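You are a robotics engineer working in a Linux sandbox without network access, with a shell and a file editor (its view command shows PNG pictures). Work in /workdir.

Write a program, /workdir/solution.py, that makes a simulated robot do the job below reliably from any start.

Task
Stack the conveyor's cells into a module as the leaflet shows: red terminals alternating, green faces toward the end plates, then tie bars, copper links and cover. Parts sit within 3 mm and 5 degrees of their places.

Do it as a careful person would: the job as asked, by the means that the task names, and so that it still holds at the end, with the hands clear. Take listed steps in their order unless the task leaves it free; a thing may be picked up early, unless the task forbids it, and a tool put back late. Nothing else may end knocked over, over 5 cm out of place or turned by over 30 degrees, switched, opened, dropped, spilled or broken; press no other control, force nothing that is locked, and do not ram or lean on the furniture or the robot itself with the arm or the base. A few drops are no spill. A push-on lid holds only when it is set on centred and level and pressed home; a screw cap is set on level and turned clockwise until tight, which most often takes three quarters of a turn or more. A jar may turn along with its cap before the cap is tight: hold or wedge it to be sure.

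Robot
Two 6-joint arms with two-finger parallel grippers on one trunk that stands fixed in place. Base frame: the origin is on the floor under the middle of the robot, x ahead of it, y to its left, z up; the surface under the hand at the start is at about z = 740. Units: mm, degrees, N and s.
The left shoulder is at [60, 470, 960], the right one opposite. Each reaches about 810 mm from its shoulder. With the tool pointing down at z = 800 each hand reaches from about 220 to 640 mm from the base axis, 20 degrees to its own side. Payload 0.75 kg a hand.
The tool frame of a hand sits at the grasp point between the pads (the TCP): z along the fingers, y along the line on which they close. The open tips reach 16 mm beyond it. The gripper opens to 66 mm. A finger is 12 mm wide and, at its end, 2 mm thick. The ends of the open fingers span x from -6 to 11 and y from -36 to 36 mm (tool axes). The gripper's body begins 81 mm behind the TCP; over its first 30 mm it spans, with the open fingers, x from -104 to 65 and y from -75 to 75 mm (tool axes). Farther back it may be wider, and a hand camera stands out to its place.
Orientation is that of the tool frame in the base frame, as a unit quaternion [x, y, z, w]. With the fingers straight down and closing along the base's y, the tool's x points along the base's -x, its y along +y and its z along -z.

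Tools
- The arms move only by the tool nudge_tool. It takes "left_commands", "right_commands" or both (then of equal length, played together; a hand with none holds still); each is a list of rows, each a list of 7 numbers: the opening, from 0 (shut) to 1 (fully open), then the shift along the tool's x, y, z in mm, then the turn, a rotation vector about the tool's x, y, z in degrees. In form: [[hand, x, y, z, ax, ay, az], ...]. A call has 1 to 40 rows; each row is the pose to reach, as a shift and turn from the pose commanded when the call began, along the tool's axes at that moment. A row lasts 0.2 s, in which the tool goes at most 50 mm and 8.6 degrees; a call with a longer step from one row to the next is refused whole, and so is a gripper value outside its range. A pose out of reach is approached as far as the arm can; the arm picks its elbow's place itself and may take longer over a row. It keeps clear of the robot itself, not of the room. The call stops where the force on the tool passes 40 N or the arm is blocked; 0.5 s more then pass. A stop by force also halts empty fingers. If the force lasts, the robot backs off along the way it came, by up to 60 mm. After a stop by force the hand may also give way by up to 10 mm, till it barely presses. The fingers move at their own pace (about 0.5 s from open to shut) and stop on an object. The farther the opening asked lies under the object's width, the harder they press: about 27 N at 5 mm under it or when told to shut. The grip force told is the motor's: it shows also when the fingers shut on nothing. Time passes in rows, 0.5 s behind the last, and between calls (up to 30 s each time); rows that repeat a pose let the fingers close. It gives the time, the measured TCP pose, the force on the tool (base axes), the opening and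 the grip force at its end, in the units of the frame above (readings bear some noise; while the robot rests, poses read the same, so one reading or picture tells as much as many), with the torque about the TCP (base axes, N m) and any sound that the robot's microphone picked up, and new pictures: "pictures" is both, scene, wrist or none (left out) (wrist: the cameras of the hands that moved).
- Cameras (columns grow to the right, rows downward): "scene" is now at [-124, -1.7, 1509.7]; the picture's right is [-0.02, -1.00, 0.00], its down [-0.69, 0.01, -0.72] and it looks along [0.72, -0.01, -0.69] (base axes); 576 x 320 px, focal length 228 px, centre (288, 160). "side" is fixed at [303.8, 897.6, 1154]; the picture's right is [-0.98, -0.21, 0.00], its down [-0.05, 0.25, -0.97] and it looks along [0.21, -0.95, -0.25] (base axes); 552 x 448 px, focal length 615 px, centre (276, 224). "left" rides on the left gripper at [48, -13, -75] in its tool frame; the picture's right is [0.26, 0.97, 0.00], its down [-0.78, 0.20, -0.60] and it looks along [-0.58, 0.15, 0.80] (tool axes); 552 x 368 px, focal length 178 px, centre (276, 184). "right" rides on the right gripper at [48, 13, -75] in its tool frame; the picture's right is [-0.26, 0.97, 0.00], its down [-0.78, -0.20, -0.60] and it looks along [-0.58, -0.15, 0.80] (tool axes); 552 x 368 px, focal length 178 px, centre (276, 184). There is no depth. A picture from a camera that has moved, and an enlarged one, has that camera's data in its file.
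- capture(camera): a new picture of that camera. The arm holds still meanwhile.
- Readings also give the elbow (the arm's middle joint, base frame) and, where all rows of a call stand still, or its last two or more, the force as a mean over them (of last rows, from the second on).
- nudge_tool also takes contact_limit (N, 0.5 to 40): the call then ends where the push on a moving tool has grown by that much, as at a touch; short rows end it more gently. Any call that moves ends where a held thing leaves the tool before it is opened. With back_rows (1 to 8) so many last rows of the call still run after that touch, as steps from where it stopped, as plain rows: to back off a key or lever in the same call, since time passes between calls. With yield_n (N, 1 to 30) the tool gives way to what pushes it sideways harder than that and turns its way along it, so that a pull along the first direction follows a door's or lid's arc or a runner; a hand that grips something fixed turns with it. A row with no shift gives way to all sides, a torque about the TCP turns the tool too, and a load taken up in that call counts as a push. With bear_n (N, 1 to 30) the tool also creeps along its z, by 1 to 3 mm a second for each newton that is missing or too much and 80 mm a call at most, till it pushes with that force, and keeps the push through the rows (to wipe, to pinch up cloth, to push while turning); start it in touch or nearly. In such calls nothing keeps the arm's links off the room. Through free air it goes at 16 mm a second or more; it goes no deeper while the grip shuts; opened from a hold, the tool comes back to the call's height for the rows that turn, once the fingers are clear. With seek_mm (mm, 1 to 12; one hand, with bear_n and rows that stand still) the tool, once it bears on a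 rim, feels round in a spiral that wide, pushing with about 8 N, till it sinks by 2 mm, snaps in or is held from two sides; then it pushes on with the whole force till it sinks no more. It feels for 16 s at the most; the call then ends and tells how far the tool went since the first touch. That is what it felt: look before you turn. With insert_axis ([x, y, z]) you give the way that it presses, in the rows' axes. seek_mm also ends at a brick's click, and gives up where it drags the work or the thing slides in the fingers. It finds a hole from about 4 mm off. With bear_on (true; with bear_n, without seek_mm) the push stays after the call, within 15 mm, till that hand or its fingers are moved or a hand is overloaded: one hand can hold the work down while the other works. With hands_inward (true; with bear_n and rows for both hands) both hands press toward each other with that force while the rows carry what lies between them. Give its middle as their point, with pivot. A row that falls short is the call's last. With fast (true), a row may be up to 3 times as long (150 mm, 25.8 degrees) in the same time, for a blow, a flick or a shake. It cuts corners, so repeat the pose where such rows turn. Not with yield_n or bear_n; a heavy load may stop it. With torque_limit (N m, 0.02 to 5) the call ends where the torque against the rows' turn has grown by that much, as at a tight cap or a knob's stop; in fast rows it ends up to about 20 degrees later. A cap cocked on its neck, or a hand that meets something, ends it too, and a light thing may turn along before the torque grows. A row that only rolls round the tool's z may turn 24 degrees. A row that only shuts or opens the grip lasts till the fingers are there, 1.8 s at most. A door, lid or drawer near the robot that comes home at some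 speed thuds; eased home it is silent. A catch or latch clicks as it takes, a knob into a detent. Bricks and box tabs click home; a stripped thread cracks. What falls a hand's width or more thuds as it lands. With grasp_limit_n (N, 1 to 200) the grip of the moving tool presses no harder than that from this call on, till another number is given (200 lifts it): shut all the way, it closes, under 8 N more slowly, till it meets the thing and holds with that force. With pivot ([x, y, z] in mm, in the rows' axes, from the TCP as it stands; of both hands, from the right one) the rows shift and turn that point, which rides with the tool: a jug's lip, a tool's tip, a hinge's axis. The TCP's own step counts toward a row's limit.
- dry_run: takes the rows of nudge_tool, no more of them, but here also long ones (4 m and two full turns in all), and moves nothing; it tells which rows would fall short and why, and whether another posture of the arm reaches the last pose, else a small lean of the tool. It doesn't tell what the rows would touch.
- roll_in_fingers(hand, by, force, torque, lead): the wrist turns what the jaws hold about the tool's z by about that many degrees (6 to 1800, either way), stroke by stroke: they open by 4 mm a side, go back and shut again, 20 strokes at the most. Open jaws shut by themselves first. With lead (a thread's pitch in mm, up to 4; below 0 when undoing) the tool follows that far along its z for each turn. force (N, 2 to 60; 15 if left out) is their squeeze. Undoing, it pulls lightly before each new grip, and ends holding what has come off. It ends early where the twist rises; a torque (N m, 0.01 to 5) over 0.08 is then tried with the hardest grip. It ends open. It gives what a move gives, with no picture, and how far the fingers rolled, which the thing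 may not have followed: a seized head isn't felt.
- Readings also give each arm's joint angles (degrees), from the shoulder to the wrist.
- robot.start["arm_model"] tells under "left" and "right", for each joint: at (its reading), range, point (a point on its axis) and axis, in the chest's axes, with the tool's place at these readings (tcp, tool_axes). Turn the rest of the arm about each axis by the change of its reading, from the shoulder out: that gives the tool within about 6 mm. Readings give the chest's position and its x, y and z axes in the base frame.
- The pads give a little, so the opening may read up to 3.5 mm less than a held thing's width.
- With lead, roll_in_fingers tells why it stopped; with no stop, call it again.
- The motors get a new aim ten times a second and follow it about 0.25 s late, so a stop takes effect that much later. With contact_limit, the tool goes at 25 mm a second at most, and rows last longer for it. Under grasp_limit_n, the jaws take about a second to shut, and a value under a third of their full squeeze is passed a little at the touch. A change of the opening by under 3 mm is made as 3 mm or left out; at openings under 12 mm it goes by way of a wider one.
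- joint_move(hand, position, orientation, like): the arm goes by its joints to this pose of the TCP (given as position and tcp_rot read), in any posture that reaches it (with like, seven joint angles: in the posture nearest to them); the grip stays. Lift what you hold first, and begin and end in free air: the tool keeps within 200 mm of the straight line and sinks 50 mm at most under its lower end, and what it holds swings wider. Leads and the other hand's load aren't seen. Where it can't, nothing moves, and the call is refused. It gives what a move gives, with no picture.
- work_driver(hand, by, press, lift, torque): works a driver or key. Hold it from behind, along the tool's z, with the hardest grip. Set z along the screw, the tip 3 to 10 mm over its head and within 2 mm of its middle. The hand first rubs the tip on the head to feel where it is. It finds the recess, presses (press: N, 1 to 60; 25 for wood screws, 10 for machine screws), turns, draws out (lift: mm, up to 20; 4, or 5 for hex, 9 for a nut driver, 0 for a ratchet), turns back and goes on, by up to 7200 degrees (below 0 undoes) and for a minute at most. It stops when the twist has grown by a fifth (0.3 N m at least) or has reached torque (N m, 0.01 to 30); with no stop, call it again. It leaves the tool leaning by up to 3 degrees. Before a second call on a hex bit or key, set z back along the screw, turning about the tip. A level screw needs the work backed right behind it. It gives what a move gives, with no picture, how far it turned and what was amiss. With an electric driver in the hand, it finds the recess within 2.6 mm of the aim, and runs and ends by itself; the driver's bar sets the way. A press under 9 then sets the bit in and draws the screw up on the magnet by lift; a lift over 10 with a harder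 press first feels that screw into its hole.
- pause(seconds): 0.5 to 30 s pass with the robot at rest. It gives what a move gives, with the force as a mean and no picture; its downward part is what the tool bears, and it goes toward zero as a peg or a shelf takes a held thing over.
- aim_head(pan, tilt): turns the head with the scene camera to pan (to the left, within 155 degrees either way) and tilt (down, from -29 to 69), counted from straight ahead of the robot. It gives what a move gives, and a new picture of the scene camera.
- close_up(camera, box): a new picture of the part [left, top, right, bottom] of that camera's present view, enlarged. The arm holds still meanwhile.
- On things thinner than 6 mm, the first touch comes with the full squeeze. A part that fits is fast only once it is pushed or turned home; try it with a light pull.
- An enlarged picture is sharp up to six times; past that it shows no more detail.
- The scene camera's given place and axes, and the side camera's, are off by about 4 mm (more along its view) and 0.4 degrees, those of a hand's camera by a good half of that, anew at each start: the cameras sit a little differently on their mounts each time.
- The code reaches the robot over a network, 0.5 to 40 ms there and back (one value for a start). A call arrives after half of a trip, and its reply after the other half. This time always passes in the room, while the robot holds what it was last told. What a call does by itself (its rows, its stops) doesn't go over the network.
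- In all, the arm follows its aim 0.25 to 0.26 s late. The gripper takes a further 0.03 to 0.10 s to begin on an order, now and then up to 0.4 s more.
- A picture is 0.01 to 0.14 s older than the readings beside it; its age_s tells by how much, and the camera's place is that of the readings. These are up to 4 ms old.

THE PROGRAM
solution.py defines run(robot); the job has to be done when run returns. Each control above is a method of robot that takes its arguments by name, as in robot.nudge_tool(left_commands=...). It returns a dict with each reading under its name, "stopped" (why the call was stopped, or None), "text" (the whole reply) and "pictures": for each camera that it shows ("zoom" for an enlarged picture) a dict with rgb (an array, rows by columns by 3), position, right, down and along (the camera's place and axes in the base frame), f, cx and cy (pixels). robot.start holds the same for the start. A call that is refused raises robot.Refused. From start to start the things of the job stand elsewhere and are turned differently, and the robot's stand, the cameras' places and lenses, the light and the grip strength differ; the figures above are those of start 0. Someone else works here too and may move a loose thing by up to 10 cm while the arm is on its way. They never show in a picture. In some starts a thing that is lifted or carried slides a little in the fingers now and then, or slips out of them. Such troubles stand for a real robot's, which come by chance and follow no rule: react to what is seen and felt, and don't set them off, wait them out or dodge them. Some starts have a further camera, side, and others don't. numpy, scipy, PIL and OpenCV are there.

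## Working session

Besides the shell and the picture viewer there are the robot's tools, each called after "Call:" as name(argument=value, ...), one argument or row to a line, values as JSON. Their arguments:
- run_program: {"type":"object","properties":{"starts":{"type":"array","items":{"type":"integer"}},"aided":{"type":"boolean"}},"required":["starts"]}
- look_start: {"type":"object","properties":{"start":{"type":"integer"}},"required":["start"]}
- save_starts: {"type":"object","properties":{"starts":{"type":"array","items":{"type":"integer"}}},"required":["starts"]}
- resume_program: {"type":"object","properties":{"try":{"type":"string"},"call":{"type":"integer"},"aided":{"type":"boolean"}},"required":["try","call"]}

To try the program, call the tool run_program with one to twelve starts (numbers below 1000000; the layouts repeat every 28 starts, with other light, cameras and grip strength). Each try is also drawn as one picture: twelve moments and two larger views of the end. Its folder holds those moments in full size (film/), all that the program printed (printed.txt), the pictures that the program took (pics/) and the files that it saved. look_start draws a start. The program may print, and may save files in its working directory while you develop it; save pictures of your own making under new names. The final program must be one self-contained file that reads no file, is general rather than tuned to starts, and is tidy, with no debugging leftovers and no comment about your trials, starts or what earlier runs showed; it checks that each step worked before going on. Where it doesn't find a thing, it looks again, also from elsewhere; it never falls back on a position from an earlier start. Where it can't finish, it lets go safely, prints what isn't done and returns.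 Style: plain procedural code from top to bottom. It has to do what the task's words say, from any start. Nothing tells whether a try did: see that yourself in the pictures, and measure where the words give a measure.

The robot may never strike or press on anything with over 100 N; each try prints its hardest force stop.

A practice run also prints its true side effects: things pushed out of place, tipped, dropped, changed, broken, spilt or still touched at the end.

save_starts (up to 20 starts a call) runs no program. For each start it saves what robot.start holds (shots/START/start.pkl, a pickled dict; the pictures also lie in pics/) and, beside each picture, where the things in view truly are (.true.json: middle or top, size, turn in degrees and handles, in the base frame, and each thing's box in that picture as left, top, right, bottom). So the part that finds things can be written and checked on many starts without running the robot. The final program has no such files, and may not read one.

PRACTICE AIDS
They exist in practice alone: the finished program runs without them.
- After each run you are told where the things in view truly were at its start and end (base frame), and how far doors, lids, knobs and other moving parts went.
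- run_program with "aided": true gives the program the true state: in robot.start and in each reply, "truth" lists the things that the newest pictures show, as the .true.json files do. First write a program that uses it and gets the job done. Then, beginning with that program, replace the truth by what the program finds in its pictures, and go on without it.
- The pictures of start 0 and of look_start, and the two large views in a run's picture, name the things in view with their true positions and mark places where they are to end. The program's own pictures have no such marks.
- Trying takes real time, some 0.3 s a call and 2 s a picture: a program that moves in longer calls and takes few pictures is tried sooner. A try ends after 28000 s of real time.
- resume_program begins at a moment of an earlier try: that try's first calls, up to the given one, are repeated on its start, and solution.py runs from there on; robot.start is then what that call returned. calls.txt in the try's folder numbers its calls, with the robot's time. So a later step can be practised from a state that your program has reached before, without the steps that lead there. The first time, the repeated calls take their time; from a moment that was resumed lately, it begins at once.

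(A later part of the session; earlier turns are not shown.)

```bash
cd /workdir && cat job.py
```

```text
from find import *

def tilted(home, angle):
    """A cell leaning away from its neighbour on its far edge, which leaves room for the finger between them."""
    edge = home[:3, 3] + 13.25 * Y
    return pose(edge, turn(-angle * X)) @ pose(-edge) @ home

def slots(job):
    """The module's places in the leaflet's order. A part meets its guides at the heights of the `entries`,
    is let go at one of the `seats` and comes to rest at one of the `homes`."""
    def slot(kind, place, yaw, entries, tolerance, centring, aside=0, holders=(), half=0, green=False):
        homes = [pose(place, turn(angle * Z)) for angle in ([yaw] if kind is CELL else [yaw, yaw + 180])]
        seats = [tilted(homes[0], angle) for angle in (8.5, 11, 14.5, 18, 21)] if kind is CELL else homes
        return SimpleNamespace(kind=kind, homes=job.base.pose @ homes, seats=job.base.pose @ seats, entries=entries, tolerance=tolerance, centring=centring,
                               aside=aside, green=green, holders=holders, points=apply(job.base.pose @ homes[0], [(-half, 0, 15), (half, 0, 15)]))
    plates = [slot(PLATE, (0, side * PLATE_Y, FLOOR), 0, [POSTS], (1, 0.4, 1.2, 0.6, 0.6, 0.3), (0.6, 1.5, 1.5, 1.5, 1, 1), 12 * side) for side in (-1, 1)]
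    cells = [slot(CELL, (0, (k - 3.5) * PITCH, FLOOR), 0 if k % 2 else 180, [POSTS, RAILS] if k == 7 else [RAILS], (0.4, 1.5, 1.2, 1, 0.5, 0.6),
                  (1, 0.45, 1.5, 1, 1, 0.5), 14, green=k in (0, 7)) for k in range(8)]
    bars = [slot(BAR, (x, 0, FLOOR + DECK), 90, [16], (0.4, 0.4, 1.2, 0.4, 1, 0.25), (0.6, 0.6, 1.5, 0.6, 1.5, 0.4), holders=(0, 9), half=PLATE_Y) for x in (26, -26)]
    links = [slot(LINK, (-56 if k % 2 else 56, (k - 3) * PITCH, FLOOR + 95.3), 90, [8.5], (0.5, 0.5, 1.2, 2, 2, 1.5), (0.55, 0.55, 1.5, 2, 2, 1.5),
                  holders=(k + 1, k + 2), half=PITCH / 2) for k in (6, 4, 2, 0, 5, 3, 1)]
    cover = slot(COVER, (0, 0, FLOOR + DECK - 1), 90, [13], (0.4, 0.4, 1.2, 0.4, 0.6, 0.25), (0.6, 0.6, 1.5, 0.6, 1, 0.4), holders=(0, 9), half=PLATE_Y)
    return [plates[0], *cells, plates[1], *bars, *links, cover]

def finished(job):
    """The cells and plates that are still to come, in their places."""
    return [part(slot.kind, slot.homes[0]) for slot in job.slots[len(job.stack):10]]

def next_slot(job, thing):
    return next(slot for slot in job.slots[len(job.stack):] + job.slots if slot.kind is thing.kind and slot.green == thing.green)

def obstacle(boxes, T):
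    return part(SimpleNamespace(body=np.array(boxes), boxes=np.array(boxes)), T)

def at_home(thing):
    miss = difference(thing.pose, thing.home)
    return np.hypot(*miss[:2]) < 2.7 and abs(miss[5]) < 4

def check(job, arm, thing, slot):
    """Makes sure that a part is in its place, by a second look if the first leaves doubt. One that can't be bettered stays."""
    things, thing.moved = [thing] + (job.stack[:-4:-1] if len(job.stack) < 10 else slot.mates), True
    seen = inspect(job, arm, things)
    if not (seen and at_home(thing)) and attempt(view_from, job, arm, thing.home[:3, 3], 0, 10, 0, 200):
        thing.pose = thing.home
        seen = inspect(job, arm, things)
    if not seen:
        lose(job, thing)
        raise Mishap(f'the {thing.kind.name} is not seen in its place')
    need(at_home(thing) or thing.kind is CELL or len(thing.failures) > 1 or plan(job, thing, slot, job.things).cost > 15,
         f'the {thing.kind.name} is off its place')

def carry(job, thing, leg, slot):
    """Carries out a planned leg. A part that comes to its seat joins the stack if it is then seen to be in its place."""
    arm = leg.arm
    print('PLAN', desc(job, thing, leg), thing.kind.name, thing.pose[:3, 3])  #dbg
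    make_room(job, arm)
    if leg.grasp.index < 0:
        return stand_up(job, arm, thing, leg.grasp, leg.slip)
    take(job, arm, thing, leg.grasp)
    if np.abs(difference(arm.grip, inv(leg.grasp.hold))[3:]).max() > 4:
        leg = plan(job, thing, *leg.task)
        need(leg.cost < np.inf, f'there is no way on for the {thing.kind.name} as it lies in the fingers')
        print('ANEW', desc(job, thing, leg))  #dbg
    if not leg.last:
        return set_down(job, arm, leg.goal, leg.dragged)
    insert(job, arm, slot, leg.goal)
    check(job, arm, thing, slot)
    thing.fixed = True
    job.stack.append(thing)

def put_aside(job, arm):
    """Empties a hand: on a free spot, else where its thing was taken from, else right below."""
    if arm.held and not slipped(arm):
        leg = plan(job, arm.held, next_slot(job, arm.held), job.things, [job.base])
        if leg.cost < np.inf and not leg.dragged:
            attempt(set_down, job, arm, leg.goal)
    if arm.held and not slipped(arm):
        attempt(set_down, job, arm, arm.source)
    if arm.held:
        attempt(give_up, job, arm)

def transfer(job, thing, leg, slot=None):
    """Tries a leg. After a mishap it empties the hand and looks for what is lost."""
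    if not attempt(carry, job, thing, leg, slot):
        print('FAILED')  #dbg
        thing.failures.append((leg.arm.name, leg.grasp.index))
        put_aside(job, leg.arm)
    leg.arm.offset = pose()
    if not job.searched:
        search(job)

def intrudes(thing, rooms):
    return hidden(thing.pose[:3, 3] + 900 * Z, outline(thing), solids(rooms)).any()

def move_aside(job, thing, rooms):
    """Moves a loose thing away if it reaches into one of the rooms. Tells whether it went about that."""
    later = [job.base] + ([] if thing.kind is CELL else finished(job))
    if not intrudes(thing, rooms) or (leg := plan(job, thing, next_slot(job, thing), job.things, later, rooms)).cost == np.inf:
        return False
    transfer(job, thing, leg)
    return True

def clear_way(job, thing, slot, cost):
    """Moves one of the loose things aside that lie in a slot, or that bar an easier way of a thing to it: links or, if there is no way at all, cells.
    If they only bar a later leg of the only way, the thing makes the first. Tells whether anything was moved."""
    others = [other for other in apart_from(job.things, thing) if not other.fixed]
    if any(move_aside(job, other, [obstacle(thing.kind.body + [[-8], [8]], slot.seats[0])]) for other in others):
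        return True
    for least, kind in (12, LINK), (np.inf, CELL):
        movable = [other for other in others if other.kind is LINK or other.kind is kind]
        if cost < least or thing.kind is LINK or (easier := plan(job, thing, slot, apart_from(job.things, *movable))).cost >= cost - 2:
            continue
        rooms = [obstacle(thing.kind.body + [[-22], [22]], moved(easier.goal, share * difference(thing.pose, easier.goal))) for share in np.linspace(0, 1, 8)]
        rooms += [obstacle(boxes + [[-20], [20]], thing.pose @ easier.grasp.reach) for boxes in (HAND_BOXES, np.array([((0, -20, -70), (0, 20, 0))]))]
        barring = [(other, rooms if other.kind is CELL else rooms[:1]) for other in movable]
        if any(move_aside(job, *bar) for bar in barring):
            return True
        if cost == np.inf and not easier.last and not any(intrudes(*bar) for bar in barring):
            transfer(job, thing, easier)
            return True
    return False

def outlook(job, thing, slot):
    """The least cost of a part for a slot that follows the cells, and its first leg if that is best made before they come.
    The table before the stack stays free for the cells."""
    stack, front = finished(job)[:-1 if slot.kind is PLATE else None], obstacle([((-300, -100, 0), (100, 200, 5))], job.base.pose)
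    waiting = plan(job, thing, slot, apart_from(job.things, *loose(job, CELL)) + stack).cost
    leg = plan(job, thing, slot, job.things, stack + [front]) if waiting > 9 else None
    print('  outlook', thing.kind.name, round(waiting, 1), leg and round(leg.cost, 1))  #dbg
    return (leg.cost, leg) if leg and leg.cost < waiting - 1 else (waiting, None)

def prepare(job):
    """Brings forward the parts that the stack of cells would shut off."""
    for slot in job.slots[9], job.slots[10], job.slots[12], job.slots[-1]:
        for thing in loose(job, slot.kind):
            for _ in range(4):
                if job.lost or not (leg := outlook(job, thing, slot)[1]):
                    break
                transfer(job, thing, leg)

def choose(job, slot):
    """The loose part for a slot, and its first leg: one that is under way or near if it is easy to fetch, else the easiest.
    A cell is best not lifted over the one before it in its lane. The first end plate is the one that would lose most by waiting."""
    front, choices = job.base.pose[:2, 3] - (150, 0), []
    for thing in sorted(loose(job, slot.kind), key=lambda thing: (not thing.moved, np.linalg.norm(thing.pose[:2, 3] - front))):
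        if thing.green == slot.green and not (job.stack and choices and choices[-1][0] < 15):
            leg = plan(job, thing, slot, job.things)
            behind = any((np.abs((thing.pose - cell.pose)[:3, 3] - (0, 170, 0)) < (30, 90, 10)).all() for cell in loose(job, CELL))
            choices.append((leg.cost + 10 * behind - (0 if job.stack else min(outlook(job, thing, job.slots[9])[0], 200)), thing, leg))
    return min(choices, key=lambda choice: choice[0], default=[None] * 3)[1:]

def raise_fallen(job):
    """Stands up one of the loose parts that lean or lie. Tells whether it went about that."""
    for thing in job.things:
        if not thing.fixed and lean_of(thing.pose) > 12 and len(thing.failures) < 6 and (leg := plan_rise(job, thing)).cost < np.inf:
            transfer(job, thing, leg)
            return True
    return False

def fill(job, slot):
    """Brings the part that is easiest to fetch to a slot, trying anew after mishaps. Tells whether it is seated."""
    slot.mates, count = [job.stack[k] for k in slot.holders], len(job.stack)
    for view in VIEWS * 2:
        if not job.searched or not any(thing.green == slot.green for thing in loose(job, slot.kind)):
            search(job)
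        if raise_fallen(job):
            continue
        thing, leg = choose(job, slot)
        if not thing or slot.kind is CELL and job.greens < 2:
            return False
        if clear_way(job, thing, slot, leg.cost):
            continue
        if leg.cost < np.inf:
            transfer(job, thing, leg, slot)
        else:
            print('NO PLAN', thing.kind.name, thing.pose[:3, 3])  #dbg
            attempt(review, job, thing, view)
        if len(job.stack) > count:
            return True
    return False

def get_ready(job):
    """Clears the view, finds the parts and measures the arms against them."""
    for arm in job.arms:
        jump(job, arm, arm.q - (0, 10, -4, 0, 0, 0))
        arm.parked = jump(job, arm, reading_for(arm, park_pose(arm)))
        attempt(park, job, arm)
    need(any(survey(job, pan, tilt) for pan, tilt in ((-14, 48), (10, 44), (-38, 44))), 'the fixture and the cells are not seen')
    cells, job.slots = loose(job, CELL), slots(job)
    job.searched = not job.lost and job.greens == 2
    mark(job, 'seen')  #dbg
    if LAST < 0: return  #dbg
    marks = [(cells, pose(np.mean([cell.pose[:3, 3] for cell in cells], 0))), ([job.base], job.base.pose)]
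    for arm, order in zip(job.arms, (marks, marks[::-1])):
        need(any(calibrate(job, arm, *mark) for mark in order), f'the {arm.name} camera does not show enough')

def build(job):
    """Fills the slots in their order."""
    for slot in job.slots[len(job.stack):]:
        if len(job.stack) >= LAST: return  #dbg
        mark(job, 's%d' % len(job.stack))  #dbg
        if len(job.stack) == 1:
            prepare(job)
            mark(job, 'p')  #dbg
        need(fill(job, slot), f'no {slot.kind.name} could be put in its place')

def run(robot):
    arms = [new_arm(hand, as_picture(robot.start['pictures'][hand])) for hand in SIDE]
    job = SimpleNamespace(robot=robot, arms=arms, things=[], furniture=[(pose(), np.array([ROBOT_DECK]))], stack=[], misses=[])
    mark(job, 'start')  #dbg
    note(job, robot.start)
    if not attempt(get_ready, job):
        print('Not done: nothing was stacked.')
        return
    go_on(job)  #dbg
def go_on(job):  #dbg
    if not attempt(build, job):
        print('Not done, as these parts are missing:', ', '.join(slot.kind.name for slot in job.slots[len(job.stack):]))
    for arm in job.arms:
        put_aside(job, arm)
        attempt(park, job, arm)
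LAST = 20  #dbg
def desc(job,thing,leg):  #dbg
    if leg.grasp.index<0: return 'RISE %s c%.0f h%d slip %d'%(leg.arm.name[0],leg.cost,leg.grasp.index,leg.slip)  #dbg
    qa=reading_for(leg.arm,thing.pose@leg.grasp.reach); qb=reading_for(leg.arm,leg.goal@leg.grasp.hold); w=thing.kind.weight  #dbg
    lean=np.degrees(np.arccos(-leg.grasp.hold[2,2])); ask=np.linalg.norm(rotvec((inv(leg.grasp.hold)@leg.grasp.reach)[:3,:3]))  #dbg
    return '%s c%.0f '%(leg.arm.name[0],leg.cost)+'DRAG'*leg.dragged+('D%.0f'%(overlap(CELL,leg.grasp.hold)-12) if thing.kind is CELL else '')+'L%.0f%s%s q%.0f%s>%.0f%s%s'%(lean,'x' if not leg.grasp.seats else '','a%.0f'%ask if ask>1 else '',qa[1],'H'*int(too_heavy(qa,w+.5)),qb[1],'H'*int(too_heavy(qb,w+.5)),('t%.0f/%.0f'%(np.degrees(np.arccos(leg.goal[2,2])),qb[2]) if thing.kind is CELL else '') if leg.last else '(%.0f,%.0f,%.0f)'%tuple(leg.goal[:3,3]-job.base.pose[:3,3]))  #dbg
```

```bash
cd /workdir && cat find.py see.py
```

```text
from hand import *
PARTS = ((CELL, 8), (PLATE, 2), (COVER, 1), (BAR, 2), (LINK, 7))
VIEWS = [(0, 0, 0, 220), (60, 25, 0, 200), (120, 10, 20, 200), (60, 0, -20, 180), (0, 35, 0, 260), (-60, 10, 20, 200), (-120, 20, -20, 200), (-60, 0, 0, 260)]
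ATTITUDES = [((0, 0), (0, 0)), ((0, 0), (-50, 50)), ((-50, -8), (-12, 12)), ((8, 50), (-12, 12)), ((-100, -65), (-20, 20)), ((65, 100), (-20, 20))]

def nearest_arm(job, point):
    return min(job.arms, key=lambda arm: np.linalg.norm(shoulder(arm.name) - point))

def view_from(job, arm, middle, yaw, lean, roll, height):
    """Takes the hand to where its camera looks down on a point."""
    out = unit((middle - shoulder(arm.name)) * [1, 1, 0])
    R = turn(lean * np.cross(out, Z) + roll * out) @ turn((yaw + np.degrees(np.arctan2(out[1], out[0]))) * Z) @ DOWN
    ray = R @ (-0.3, 0, 1)
    T = pose(middle + ray * (max(middle[2] + height, TABLE + 260) - middle[2]) / ray[2] - R @ MOUNT[arm.name][:3, 3], R)
    T[2, 3] = max(T[2, 3], TABLE + 205)
    poses = pose(np.outer(np.arange(0, 200, 8), -out)) @ T
    easy = strain(reading_for(arm, poses)) < -4
    need(easy.any(), 'the viewpoint is out of reach')
    make_room(job, arm)
    travel(job, arm, poses[easy.argmax()])

def calibrate(job, arm, things, origin):
    """Finds the arm's errors from pictures of things whose places are known. Tells whether enough of them served."""
    model, sights = group(things, origin), []
    corners = apply(origin, model.edges[::10, :3])

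    def misses(error):
        return np.concatenate([error / ERRORS] + [root @ difference(seen, camera(arm, q, error)) for q, seen, root in sights])
    for view in VIEWS:
        if not attempt(view_from, job, arm, np.r_[corners[:, :2].mean(0), np.median(corners[:, 2])], *view):
            continue
        pic = wrist_picture(job, arm, corners, 30)
        fitted, share, information = best_fit([pic], model, origin, doubt(pic, origin), solids(apart_from(job.things, *things)))
        print(' ', arm.name, round(share, 2), difference(fitted, origin).round(1))  #dbg
        if share > 0.5:
            A = lever(origin[:3, 3] - pic['pose'][:3, 3])
            cov = np.linalg.inv(A.T @ information @ A + 1e-4 * np.eye(6)) + spread(0.3, 0.1)
            sights.append((arm.q, origin @ inv(fitted) @ pic['pose'], np.linalg.cholesky(np.linalg.inv(cov)).T))
            result = least_squares(misses, arm.error, loss='soft_l1', f_scale=2)
            arm.error, arm.spread = result.x, np.linalg.inv(result.jac.T @ result.jac)
    print(arm.error.round(2), misses(arm.error)[15:].std())  #dbg
    return len(sights) >= 3

def overview(job):
    return scene_pictures(job, apply(job.base.pose, [(0, 390, 100), (50, 0, 20), (30, -400, 0)]), 850)

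def work_area(job):
    return job.base.pose[:2, 3] - (260, 700), job.base.pose[:2, 3] + (380, 700)

def mark_green(job, pics):
    """Takes the two cells whose sides have shown the most green for the green ones."""
    for cell, pic in product(loose(job, CELL), pics):
        points, eye = apply(cell.pose, list(product((-50, -25, 0, 25, 50), [14], (55, 65, 74)))), pic['pose'][:3, 3]
        if unit(eye - points[0]) @ cell.pose[:3, 1] > 0.25:
            cell.olive = max(cell.olive, (colour_at([pic], points, COLOURS.index('olive')) * ~hidden(eye, points, solids(job.things))).mean())
    cells = sorted((thing for thing in job.things + job.lost if thing.kind is CELL), key=lambda cell: -cell.olive)
    for rank, cell in enumerate(cells):
        cell.green = rank < 2 and cell.olive > 0.3
    job.greens = sum(cell.green for cell in cells)

def survey(job, pan, tilt):
    """Finds the fixture and the parts by the scene camera. Tells whether it saw the fixture and the conveyor's cells."""
    job.scene = {**as_picture(job.robot.aim_head(pan=pan, tilt=tilt)['pictures']['scene']), 'doubt': spread(5, 0.4)}
    job.things, job.lost = detect([job.scene], BASE, TABLE, ((150, -800), (900, 600)), 1), []
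    if not job.things:
        return False
    base = job.base = job.things[0]
    pics = scene_pictures(job, [base.pose[:3, 3] + (0, 15, 20)], 450)
    T = best_fit(pics, BASE, base.pose, doubt(pics[0], base.pose))[0]
    base.pose, base.fixed = upright(T, TABLE), True
    job.scene.update(pose=base.pose @ inv(T) @ job.scene['pose'], doubt=spread(1, 0.08))
    pics = overview(job)
    for kind, count in PARTS:
        found = detect(pics, kind, BELT if kind is CELL else TABLE, work_area(job), count, job.things)
        print(kind.name, len(found))  #dbg
        job.things += found
        job.lost += [part(kind, base.pose @ pose((200, -100, 0))) for _ in range(count - len(found))]
    if len(loose(job, CELL)) < 5:
        return False
    mark_green(job, pics)
    furnish(job, loose(job, CELL))
    return True

def furnish(job, cells):
    """Marks out the conveyor with its end stop, the leaflet behind the parts, and the free table top."""
    frame = job.base.pose
    belt = apply(inv(frame), np.vstack([outline(cell) for cell in cells]))
    parts = apply(inv(frame), np.vstack([outline(thing) for thing in job.things if thing.kind is not CELL]))
    back = max(parts[parts[:, 1] > -200, 0].max(), 230)
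    leaflet = [((back + 10 + x, -220, 0), (back + 40 + x, 320, 1.5 * x)) for x in range(0, 200, 10)]
    lo, hi = job.conveyor = np.array([belt.min(0) - (45, 32, 50), np.r_[belt.max(0)[:2] + (45, 60), belt[:, 2].min() + 8]])
    job.furniture.append((frame, np.array([job.conveyor, (lo, (hi[0], lo[1] + 28, hi[2] + 12))] + leaflet)))
    row = [cell.pose[1, 3] for cell in cells]
    lanes = [cell.pose @ pose((x, 0, 0), turn(yaw * Z)) for cell in cells for x in range(-75, 76, 25) for yaw in (0, 180)]
    job.lanes = np.array([lane for lane in lanes if min(row) - 5 < lane[1, 3] < max(row) + 5])
    xs = np.arange(-112, -300, -3)
    uv = np.rint(project(job.scene, apply(frame, list(product(xs, range(-300, 101, 20), [0]))))).astype(int).clip(0, 2 * job.scene['centre'].astype(int))
    shade = np.median(job.scene['smooth'][uv[:, 1], uv[:, 0]].sum(1).reshape(len(xs), -1), 1)
    job.table = np.array([(xs[(shade[2:] - shade[:-2]).argmin()] + 12, parts[:, 1].min()), (back, hi[1])])
    print('table', job.table.round().tolist(), 'green', [round(float(cell.olive), 2) for cell in cells])  #dbg

def discredit(job, kind, T):
    """What the merit of a find loses because a close look has shown no such thing there."""
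    return 0.2 * sum(miss.kind is kind and np.linalg.norm((miss.pose - T)[:3, 3]) < 12 for miss in job.misses)

def regain(job, thing, T):
    print('FOUND', thing.kind.name, T[:3, 3], round(lean_of(T)), difference(T, thing.pose))  #dbg
    thing.pose, thing.merit, job.things, job.lost = T, 1, job.things + [thing], apart_from(job.lost, thing)

def resting_place(pics, bare, kind, guess, roll, pitch, ground):
    """The pose round a guess, rolled and pitched within ranges and resting on a height map, at which a thing best covers its colours."""
    rng, points, (lo, hi) = np.random.default_rng(2), shell(kind.boxes[:1], 30), np.transpose([roll, pitch])
    steps = np.c_[rng.normal(size=(3000, 3)) * (50, 50, 30), rng.uniform(lo, hi, (3000, 2))]
    for _ in range(8):
        steps[:, 3:] = steps[:, 3:].clip(lo, hi)
        rotations = turn(steps[:, 2:3] * Z) @ guess[:3, :3] @ turn(steps[:, 4:] * Y)
        poses = tipped(kind, pose(guess[:3, 3] + steps[:, :3] * (1, 1, 0), rotations), steps[:, 3])
        poses = pose(-np.outer(headroom(ground, poses, points), Z)) @ poses
        heights = poses[:, 2] @ np.r_[points.mean(0), 1]
        order = np.argsort((np.linalg.norm(steps[:, :3], axis=1) + heights) / 1500 - coverage(bare, kind, poses) - 0.3 * marking(pics, kind, poses))[:24]
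        steps = np.vstack([steps[order], np.repeat(steps[order], 20, 0) + rng.normal(size=(480, 5)) * (0.4 * steps[order].std(0) + 1)])
    return poses[order[0]]

def track_down(job, pics, thing):
    """Looks for a lost thing round its last place: standing level or on a step or, if it is tall, leaning or toppled to either side."""
    kind, others, ground = thing.kind, solids(job.things), cv2.erode(relief(job, job.things)[0], np.ones((11, 11)))
    bare, below, finds = [unexplained(pic, kind, others[1:]) for pic in pics], upright(thing.pose, level_under(job, thing.pose)), []
    places = [resting_place(pics, bare, kind, below, *ranges, ground) for ranges in ATTITUDES[:None if kind.hinges else 2]]
    starts = [(upright(T, level_under(job, T)), 0.3, size) for T, size in ((below, 20), (places[0], 8))] + [(T, 5, 6) for T in [below] + places]
    for start, play, size in starts:
        T = best_fit(pics, looks(kind, start), start, spread((size, size, play), play, size), others)[0]
        fits = [fit(pics, looks(kind, start), T @ pose(rotation=turn(yaw * Z)), spread((3, 3, play / 2), play / 2, 2), others) for yaw in (0, 180)]
        T, share, _ = max(fits, key=lambda result: result[1])
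        sunk = np.clip(level_under(job, T) - T[2, 3] - 2, 0, 8)
        finds.append((share + 0.07 * (play < 1) - 0.03 * sunk - discredit(job, kind, T), coverage(bare, kind, T[None])[0], T))
        print('  trace', play, np.round(finds[-1][:2], 2), T[:3, 3].round(), T[2, :2], start[:3, 3].round(), start[2, :2], coverage(bare, kind, start[None]), marking(pics, kind, start[None]))  #dbg
    fullest = max(0.4, *(covered for _, covered, _ in finds))
    merit, T = max(((share * min(covered / fullest + 0.3, 1), T) for share, covered, T in finds), key=lambda find: find[0])
    job.trace = merit, T  #dbg
    if merit > max(kind.share, 0.55) + 0.05 and not any(other.kind is kind and same(kind, other.pose, T) for other in job.things):
        regain(job, thing, T if lean_of(T) > 2 else upright(T, T[2, 3]))

def recognise(job, pics):
    """Gives the lost parts the places at which the pictures show new things of their kinds."""
    for thing in job.lost:
        if thing.merit:
            track_down(job, pics, thing)
    for (kind, _), level in product(PARTS, (TABLE, BELT, TABLE + FLOOR, TABLE + FLOOR + 95)):
        count = sum(thing.kind is kind for thing in job.lost)
        for new in detect(pics, kind, level, work_area(job), count + 1, job.things) if count else ():
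            lost = [thing for thing in job.lost if thing.kind is kind]
            if lost and abs(level_under(job, new.pose) - level) < 5 and new.merit - discredit(job, kind, new.pose) > 0.9 * kind.share:
                regain(job, min(lost, key=lambda thing: np.linalg.norm(thing.pose[:2, 3] - new.pose[:2, 3])), new.pose)
    mark_green(job, pics)

def review(job, thing, view):
    """Takes a close look at a loose thing. If it is not found where it was thought to be, it is lost."""
    arm = nearest_arm(job, thing.pose[:3, 3])
    view_from(job, arm, thing.pose[:3, 3], *view)
    if not sight(job, arm, thing):
        lose(job, thing)

def search(job):
    """Looks for lost parts and for the green faces: by the scene camera, then by the hands' cameras from several sides."""
    job.searched = True
    for arm in job.arms:
        attempt(park, job, arm)
    recognise(job, overview(job) + scene_pictures(job, [thing.pose[:3, 3] for thing in job.lost if thing.merit], 450))
    places = apply(job.base.pose, list(product((200, -100), (-350, -100, 150, 400), [0])))
    hint = upright(job.lost[-1].pose, TABLE)[:3, 3] if job.lost else job.lanes[:, :3, 3].mean(0)
    for view, middle in product(VIEWS[::2], sorted([hint, *places], key=lambda place: np.linalg.norm(place - hint))):
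        arm = nearest_arm(job, middle)
        if (job.lost or job.greens < 2) and attempt(view_from, job, arm, middle, *view[:3], 300):
            recognise(job, [wrist_picture(job, arm, middle[None], 600)])
from models import *

def colour_maps(pic):
    """How well each pixel shows each of COLOURS, with the table taken as white."""
    if 'maps' not in pic:
        some = pic['smooth'][::4, ::4].reshape(-1, 3)
        some = some[(np.ptp(some, axis=1) < 0.3 * some.max(1)) & (some.max(1) > 60)]
        white = np.median(some[some.sum(1) >= np.median(some.sum(1))], 0) if len(some) > 50 else np.full(3, 180.0)
        r, g, b = np.moveaxis(pic['smooth'] / white, 2, 0)
        top = np.maximum.reduce([r, g, b]) + 0.05

        def above(value, level, soft=0.1):
            return np.clip((value - level) / soft + 0.5, 0, 1)
        warm, pale = (g - b) / top, 1 - above((top - 0.05 - np.minimum.reduce([r, g, b])) / top, 0.3)
        pic['maps'] = np.stack([above((r - g) / top, 0.3) * (1 - above(warm, 0.12)),
                                above((r - b) / top, 0.24) * above(warm, 0.06, 0.06) * above((r - g) / top, 0.08),
                                above((g - r) / top, 0.3) * above(b / g.clip(0.1), 0.75) * above(warm, -0.03),
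                                1 - above(top, 0.36, 0.12), above(top, 0.33) * (1 - above(top, 0.72, 0.2)) * pale,
                                above(warm, 0.08) * above(r / g.clip(0.1), 0.65), above((b - r) / top, 0.3) * above(-warm, 0.05), 1 - above(top, 0.84, 0.12)], 2)
        if 'mask' in pic:
            pic['maps'][pic['mask']] = 0
    return pic['maps']

def colour_at(pics, points, colour, outside=0):
    """The strength of a colour at points in space, by the picture that shows it best."""
    best = outside
    for pic in pics:
        maps, uv = colour_maps(pic), np.rint(project(pic, points)).astype(int)
        inside = ((uv >= 0) & (uv < maps.shape[1::-1])).all(-1)
        best = np.maximum(best, np.where(inside, maps[uv[..., 1] * inside, uv[..., 0] * inside, colour], outside))
    return best

def doubt(pic, T):
    """Covariance of where a thing at T appears, from that of the camera's pose."""
    A = lever(T[:3, 3] - pic['pose'][:3, 3])
    return A @ pic['doubt'] @ A.T

def candidates(pics, kind, level, area, count, others):
    """Upright poses on a level, within an area (lowest and highest corner), at which the kind's marks show best."""
    anchor, seeds = kind.marks[0, :3], []
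    for pic in pics:
        rows, columns = np.nonzero(colour_maps(pic)[..., int(kind.marks[0, 3])] > 0.5)
        pixels = np.c_[columns, rows]
        seeds.append(on_level(pic, pixels[rays(pic, pixels)[:, 2] < -0.2], level + anchor[2]))
    seeds = np.vstack(seeds)
    seeds = seeds[((seeds[:, :2] > area[0]) & (seeds[:, :2] < area[1])).all(1)]
    seeds = seeds[np.unique(np.rint(seeds[:, :2] / 4) @ [1, 1000], return_index=True)[1]]
    seeds = seeds[~hidden(pics[0]['pose'][:3, 3], seeds, [(T, boxes + [[-2], [2]]) for T, boxes in others])]
    found = []
    for yaw in kind.yaws:
        R = turn(yaw * Z)
        score = colour_at(pics, seeds[:, None] + (kind.marks[:, :3] - anchor) @ R.T, kind.marks[:, 3].astype(int)) @ kind.marks[:, 4]
        found.append(np.c_[score, seeds - R @ anchor, np.full(len(seeds), yaw)][score > 0.35])
    found, best = np.vstack(found), []
    while len(found) and len(best) < count:
        top = found[found[:, 0].argmax()]
        best.append((top[0], pose(top[1:4], turn(top[4] * Z))))
        found = found[(np.linalg.norm(found[:, 1:3] - top[1:3], axis=1) > 14) | (np.abs(np.sin(np.radians(found[:, 4] - top[4]))) > 0.4)]
    return best

def part(kind, T, merit=0):
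    return SimpleNamespace(kind=kind, pose=T, merit=merit, fixed=False, moved=False, olive=0, green=False, failures=[])

def upright(T, level):
    return pose(np.r_[T[:2, 3], level], turn(np.degrees(np.arctan2(T[1, 0], T[0, 0])) * Z))

def lean_of(T):
    return np.degrees(np.arccos(min(T[2, 2], 1)))

def tipped(kind, T, angle):
    """A pose tipped by an angle over one of the long edges of the foot."""
    edge = np.multiply.outer(np.copysign(kind.boxes[0, 1, 1], -angle), Y)
    return T @ pose(edge, turn(np.multiply.outer(angle, X))) @ pose(-edge)

def solids(things):
    return [(thing.pose, thing.kind.boxes) for thing in things]

def apart_from(things, *left_out):
    return [thing for thing in things if not any(thing is other for other in left_out)]

def same(kind, A, B):
    """Whether two poses of a kind overlap too much to be two things."""
    return (np.abs(apply(inv(A), B[:3, 3])[:2]) < np.maximum(kind.edges[:, :2].max(0) * [1.2, 1.5], 14)).all()

def detect(pics, kind, level, area, count, known=()):
    """Up to `count` new things of a kind that the pictures show, the surest first."""
    results, others = [], solids(known)
    for score, guess in candidates(pics, kind, level, area, 2 * count + 4, others):
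        if any(thing.kind is kind and same(kind, thing.pose, guess) for thing in known):
            continue
        T, share, _ = fit(pics, looks(kind, guess), guess, doubt(pics[0], guess) + spread((4, 4, 0.5), 0.1, 1.5 * (kind.yaws[1] - kind.yaws[0]) ** 0.7), others)
        if share > kind.share:
            results.append(part(kind, upright(T, level), score * share))
    things = []
    for thing in sorted(results, key=lambda thing: -thing.merit):
        if thing.merit > 0.9 * kind.share and not any(same(kind, other.pose, thing.pose) for other in things):
            things.append(thing)
    return things[:count]

def unexplained(pic, kind, others):
    """A picture with one map: 1 where it shows the skin of a kind, -1 where it doesn't, and 0 where other solids stand."""
    value = 2 * colour_maps(pic)[..., kind.skin].max(2) - 1
    for T, boxes in others:
        for box in boxes:
            cv2.fillConvexPoly(value, cv2.convexHull(project(pic, apply(T, list(product(*box.T)))).clip(-9000, 9000).astype(np.int32)), 0)
    return {**pic, 'maps': value[..., None]}

def coverage(pics, kind, poses):
    """For each pose, the sum of such maps over the faces in view of a kind's first box, counted in its largest faces."""
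    (lo, hi), total = kind.boxes[0], 0
    for axis, side in product(range(3), (0, 1)):
        if (axis, side) != (2, 1) or not kind.hinges:
            points = np.array(list(product(*(np.linspace(a, b, 13)[1::2] if k != axis else [(a, b)[side]] for k, (a, b) in enumerate(zip(lo, hi))))))
            points = (poses[:, :3] @ np.c_[points, np.ones(36)].T).transpose(0, 2, 1)
            facing = np.maximum((unit(pics[0]['pose'][:3, 3] - points[:, 0]) * poses[:, :3, axis]).sum(1) * (2 * side - 1), 0)
            values = np.array([colour_at([pic], points, 0, -2) for pic in pics]).max(0)
            total += facing * np.where(values > -2, values, 0).mean(1) * (hi - lo).min() / (hi - lo)[axis]
    return total

def marking(pics, kind, poses):
    """For each pose, how well the pictures show the marks of a kind on its top, as far as that faces the camera."""
    marks = kind.marks[kind.marks[:, 2] > kind.boxes[0, 1, 2] - 1]
    points = (poses[:, :3] @ np.c_[marks[:, :3], np.ones(len(marks))].T).transpose(0, 2, 1)
    facing = (unit(pics[0]['pose'][:3, 3] - points[:, 0]) * poses[:, :3, 2]).sum(1)
    return (colour_at(pics, points, marks[:, 3].astype(int)) @ marks[:, 4]) * (facing > 0.15)
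```

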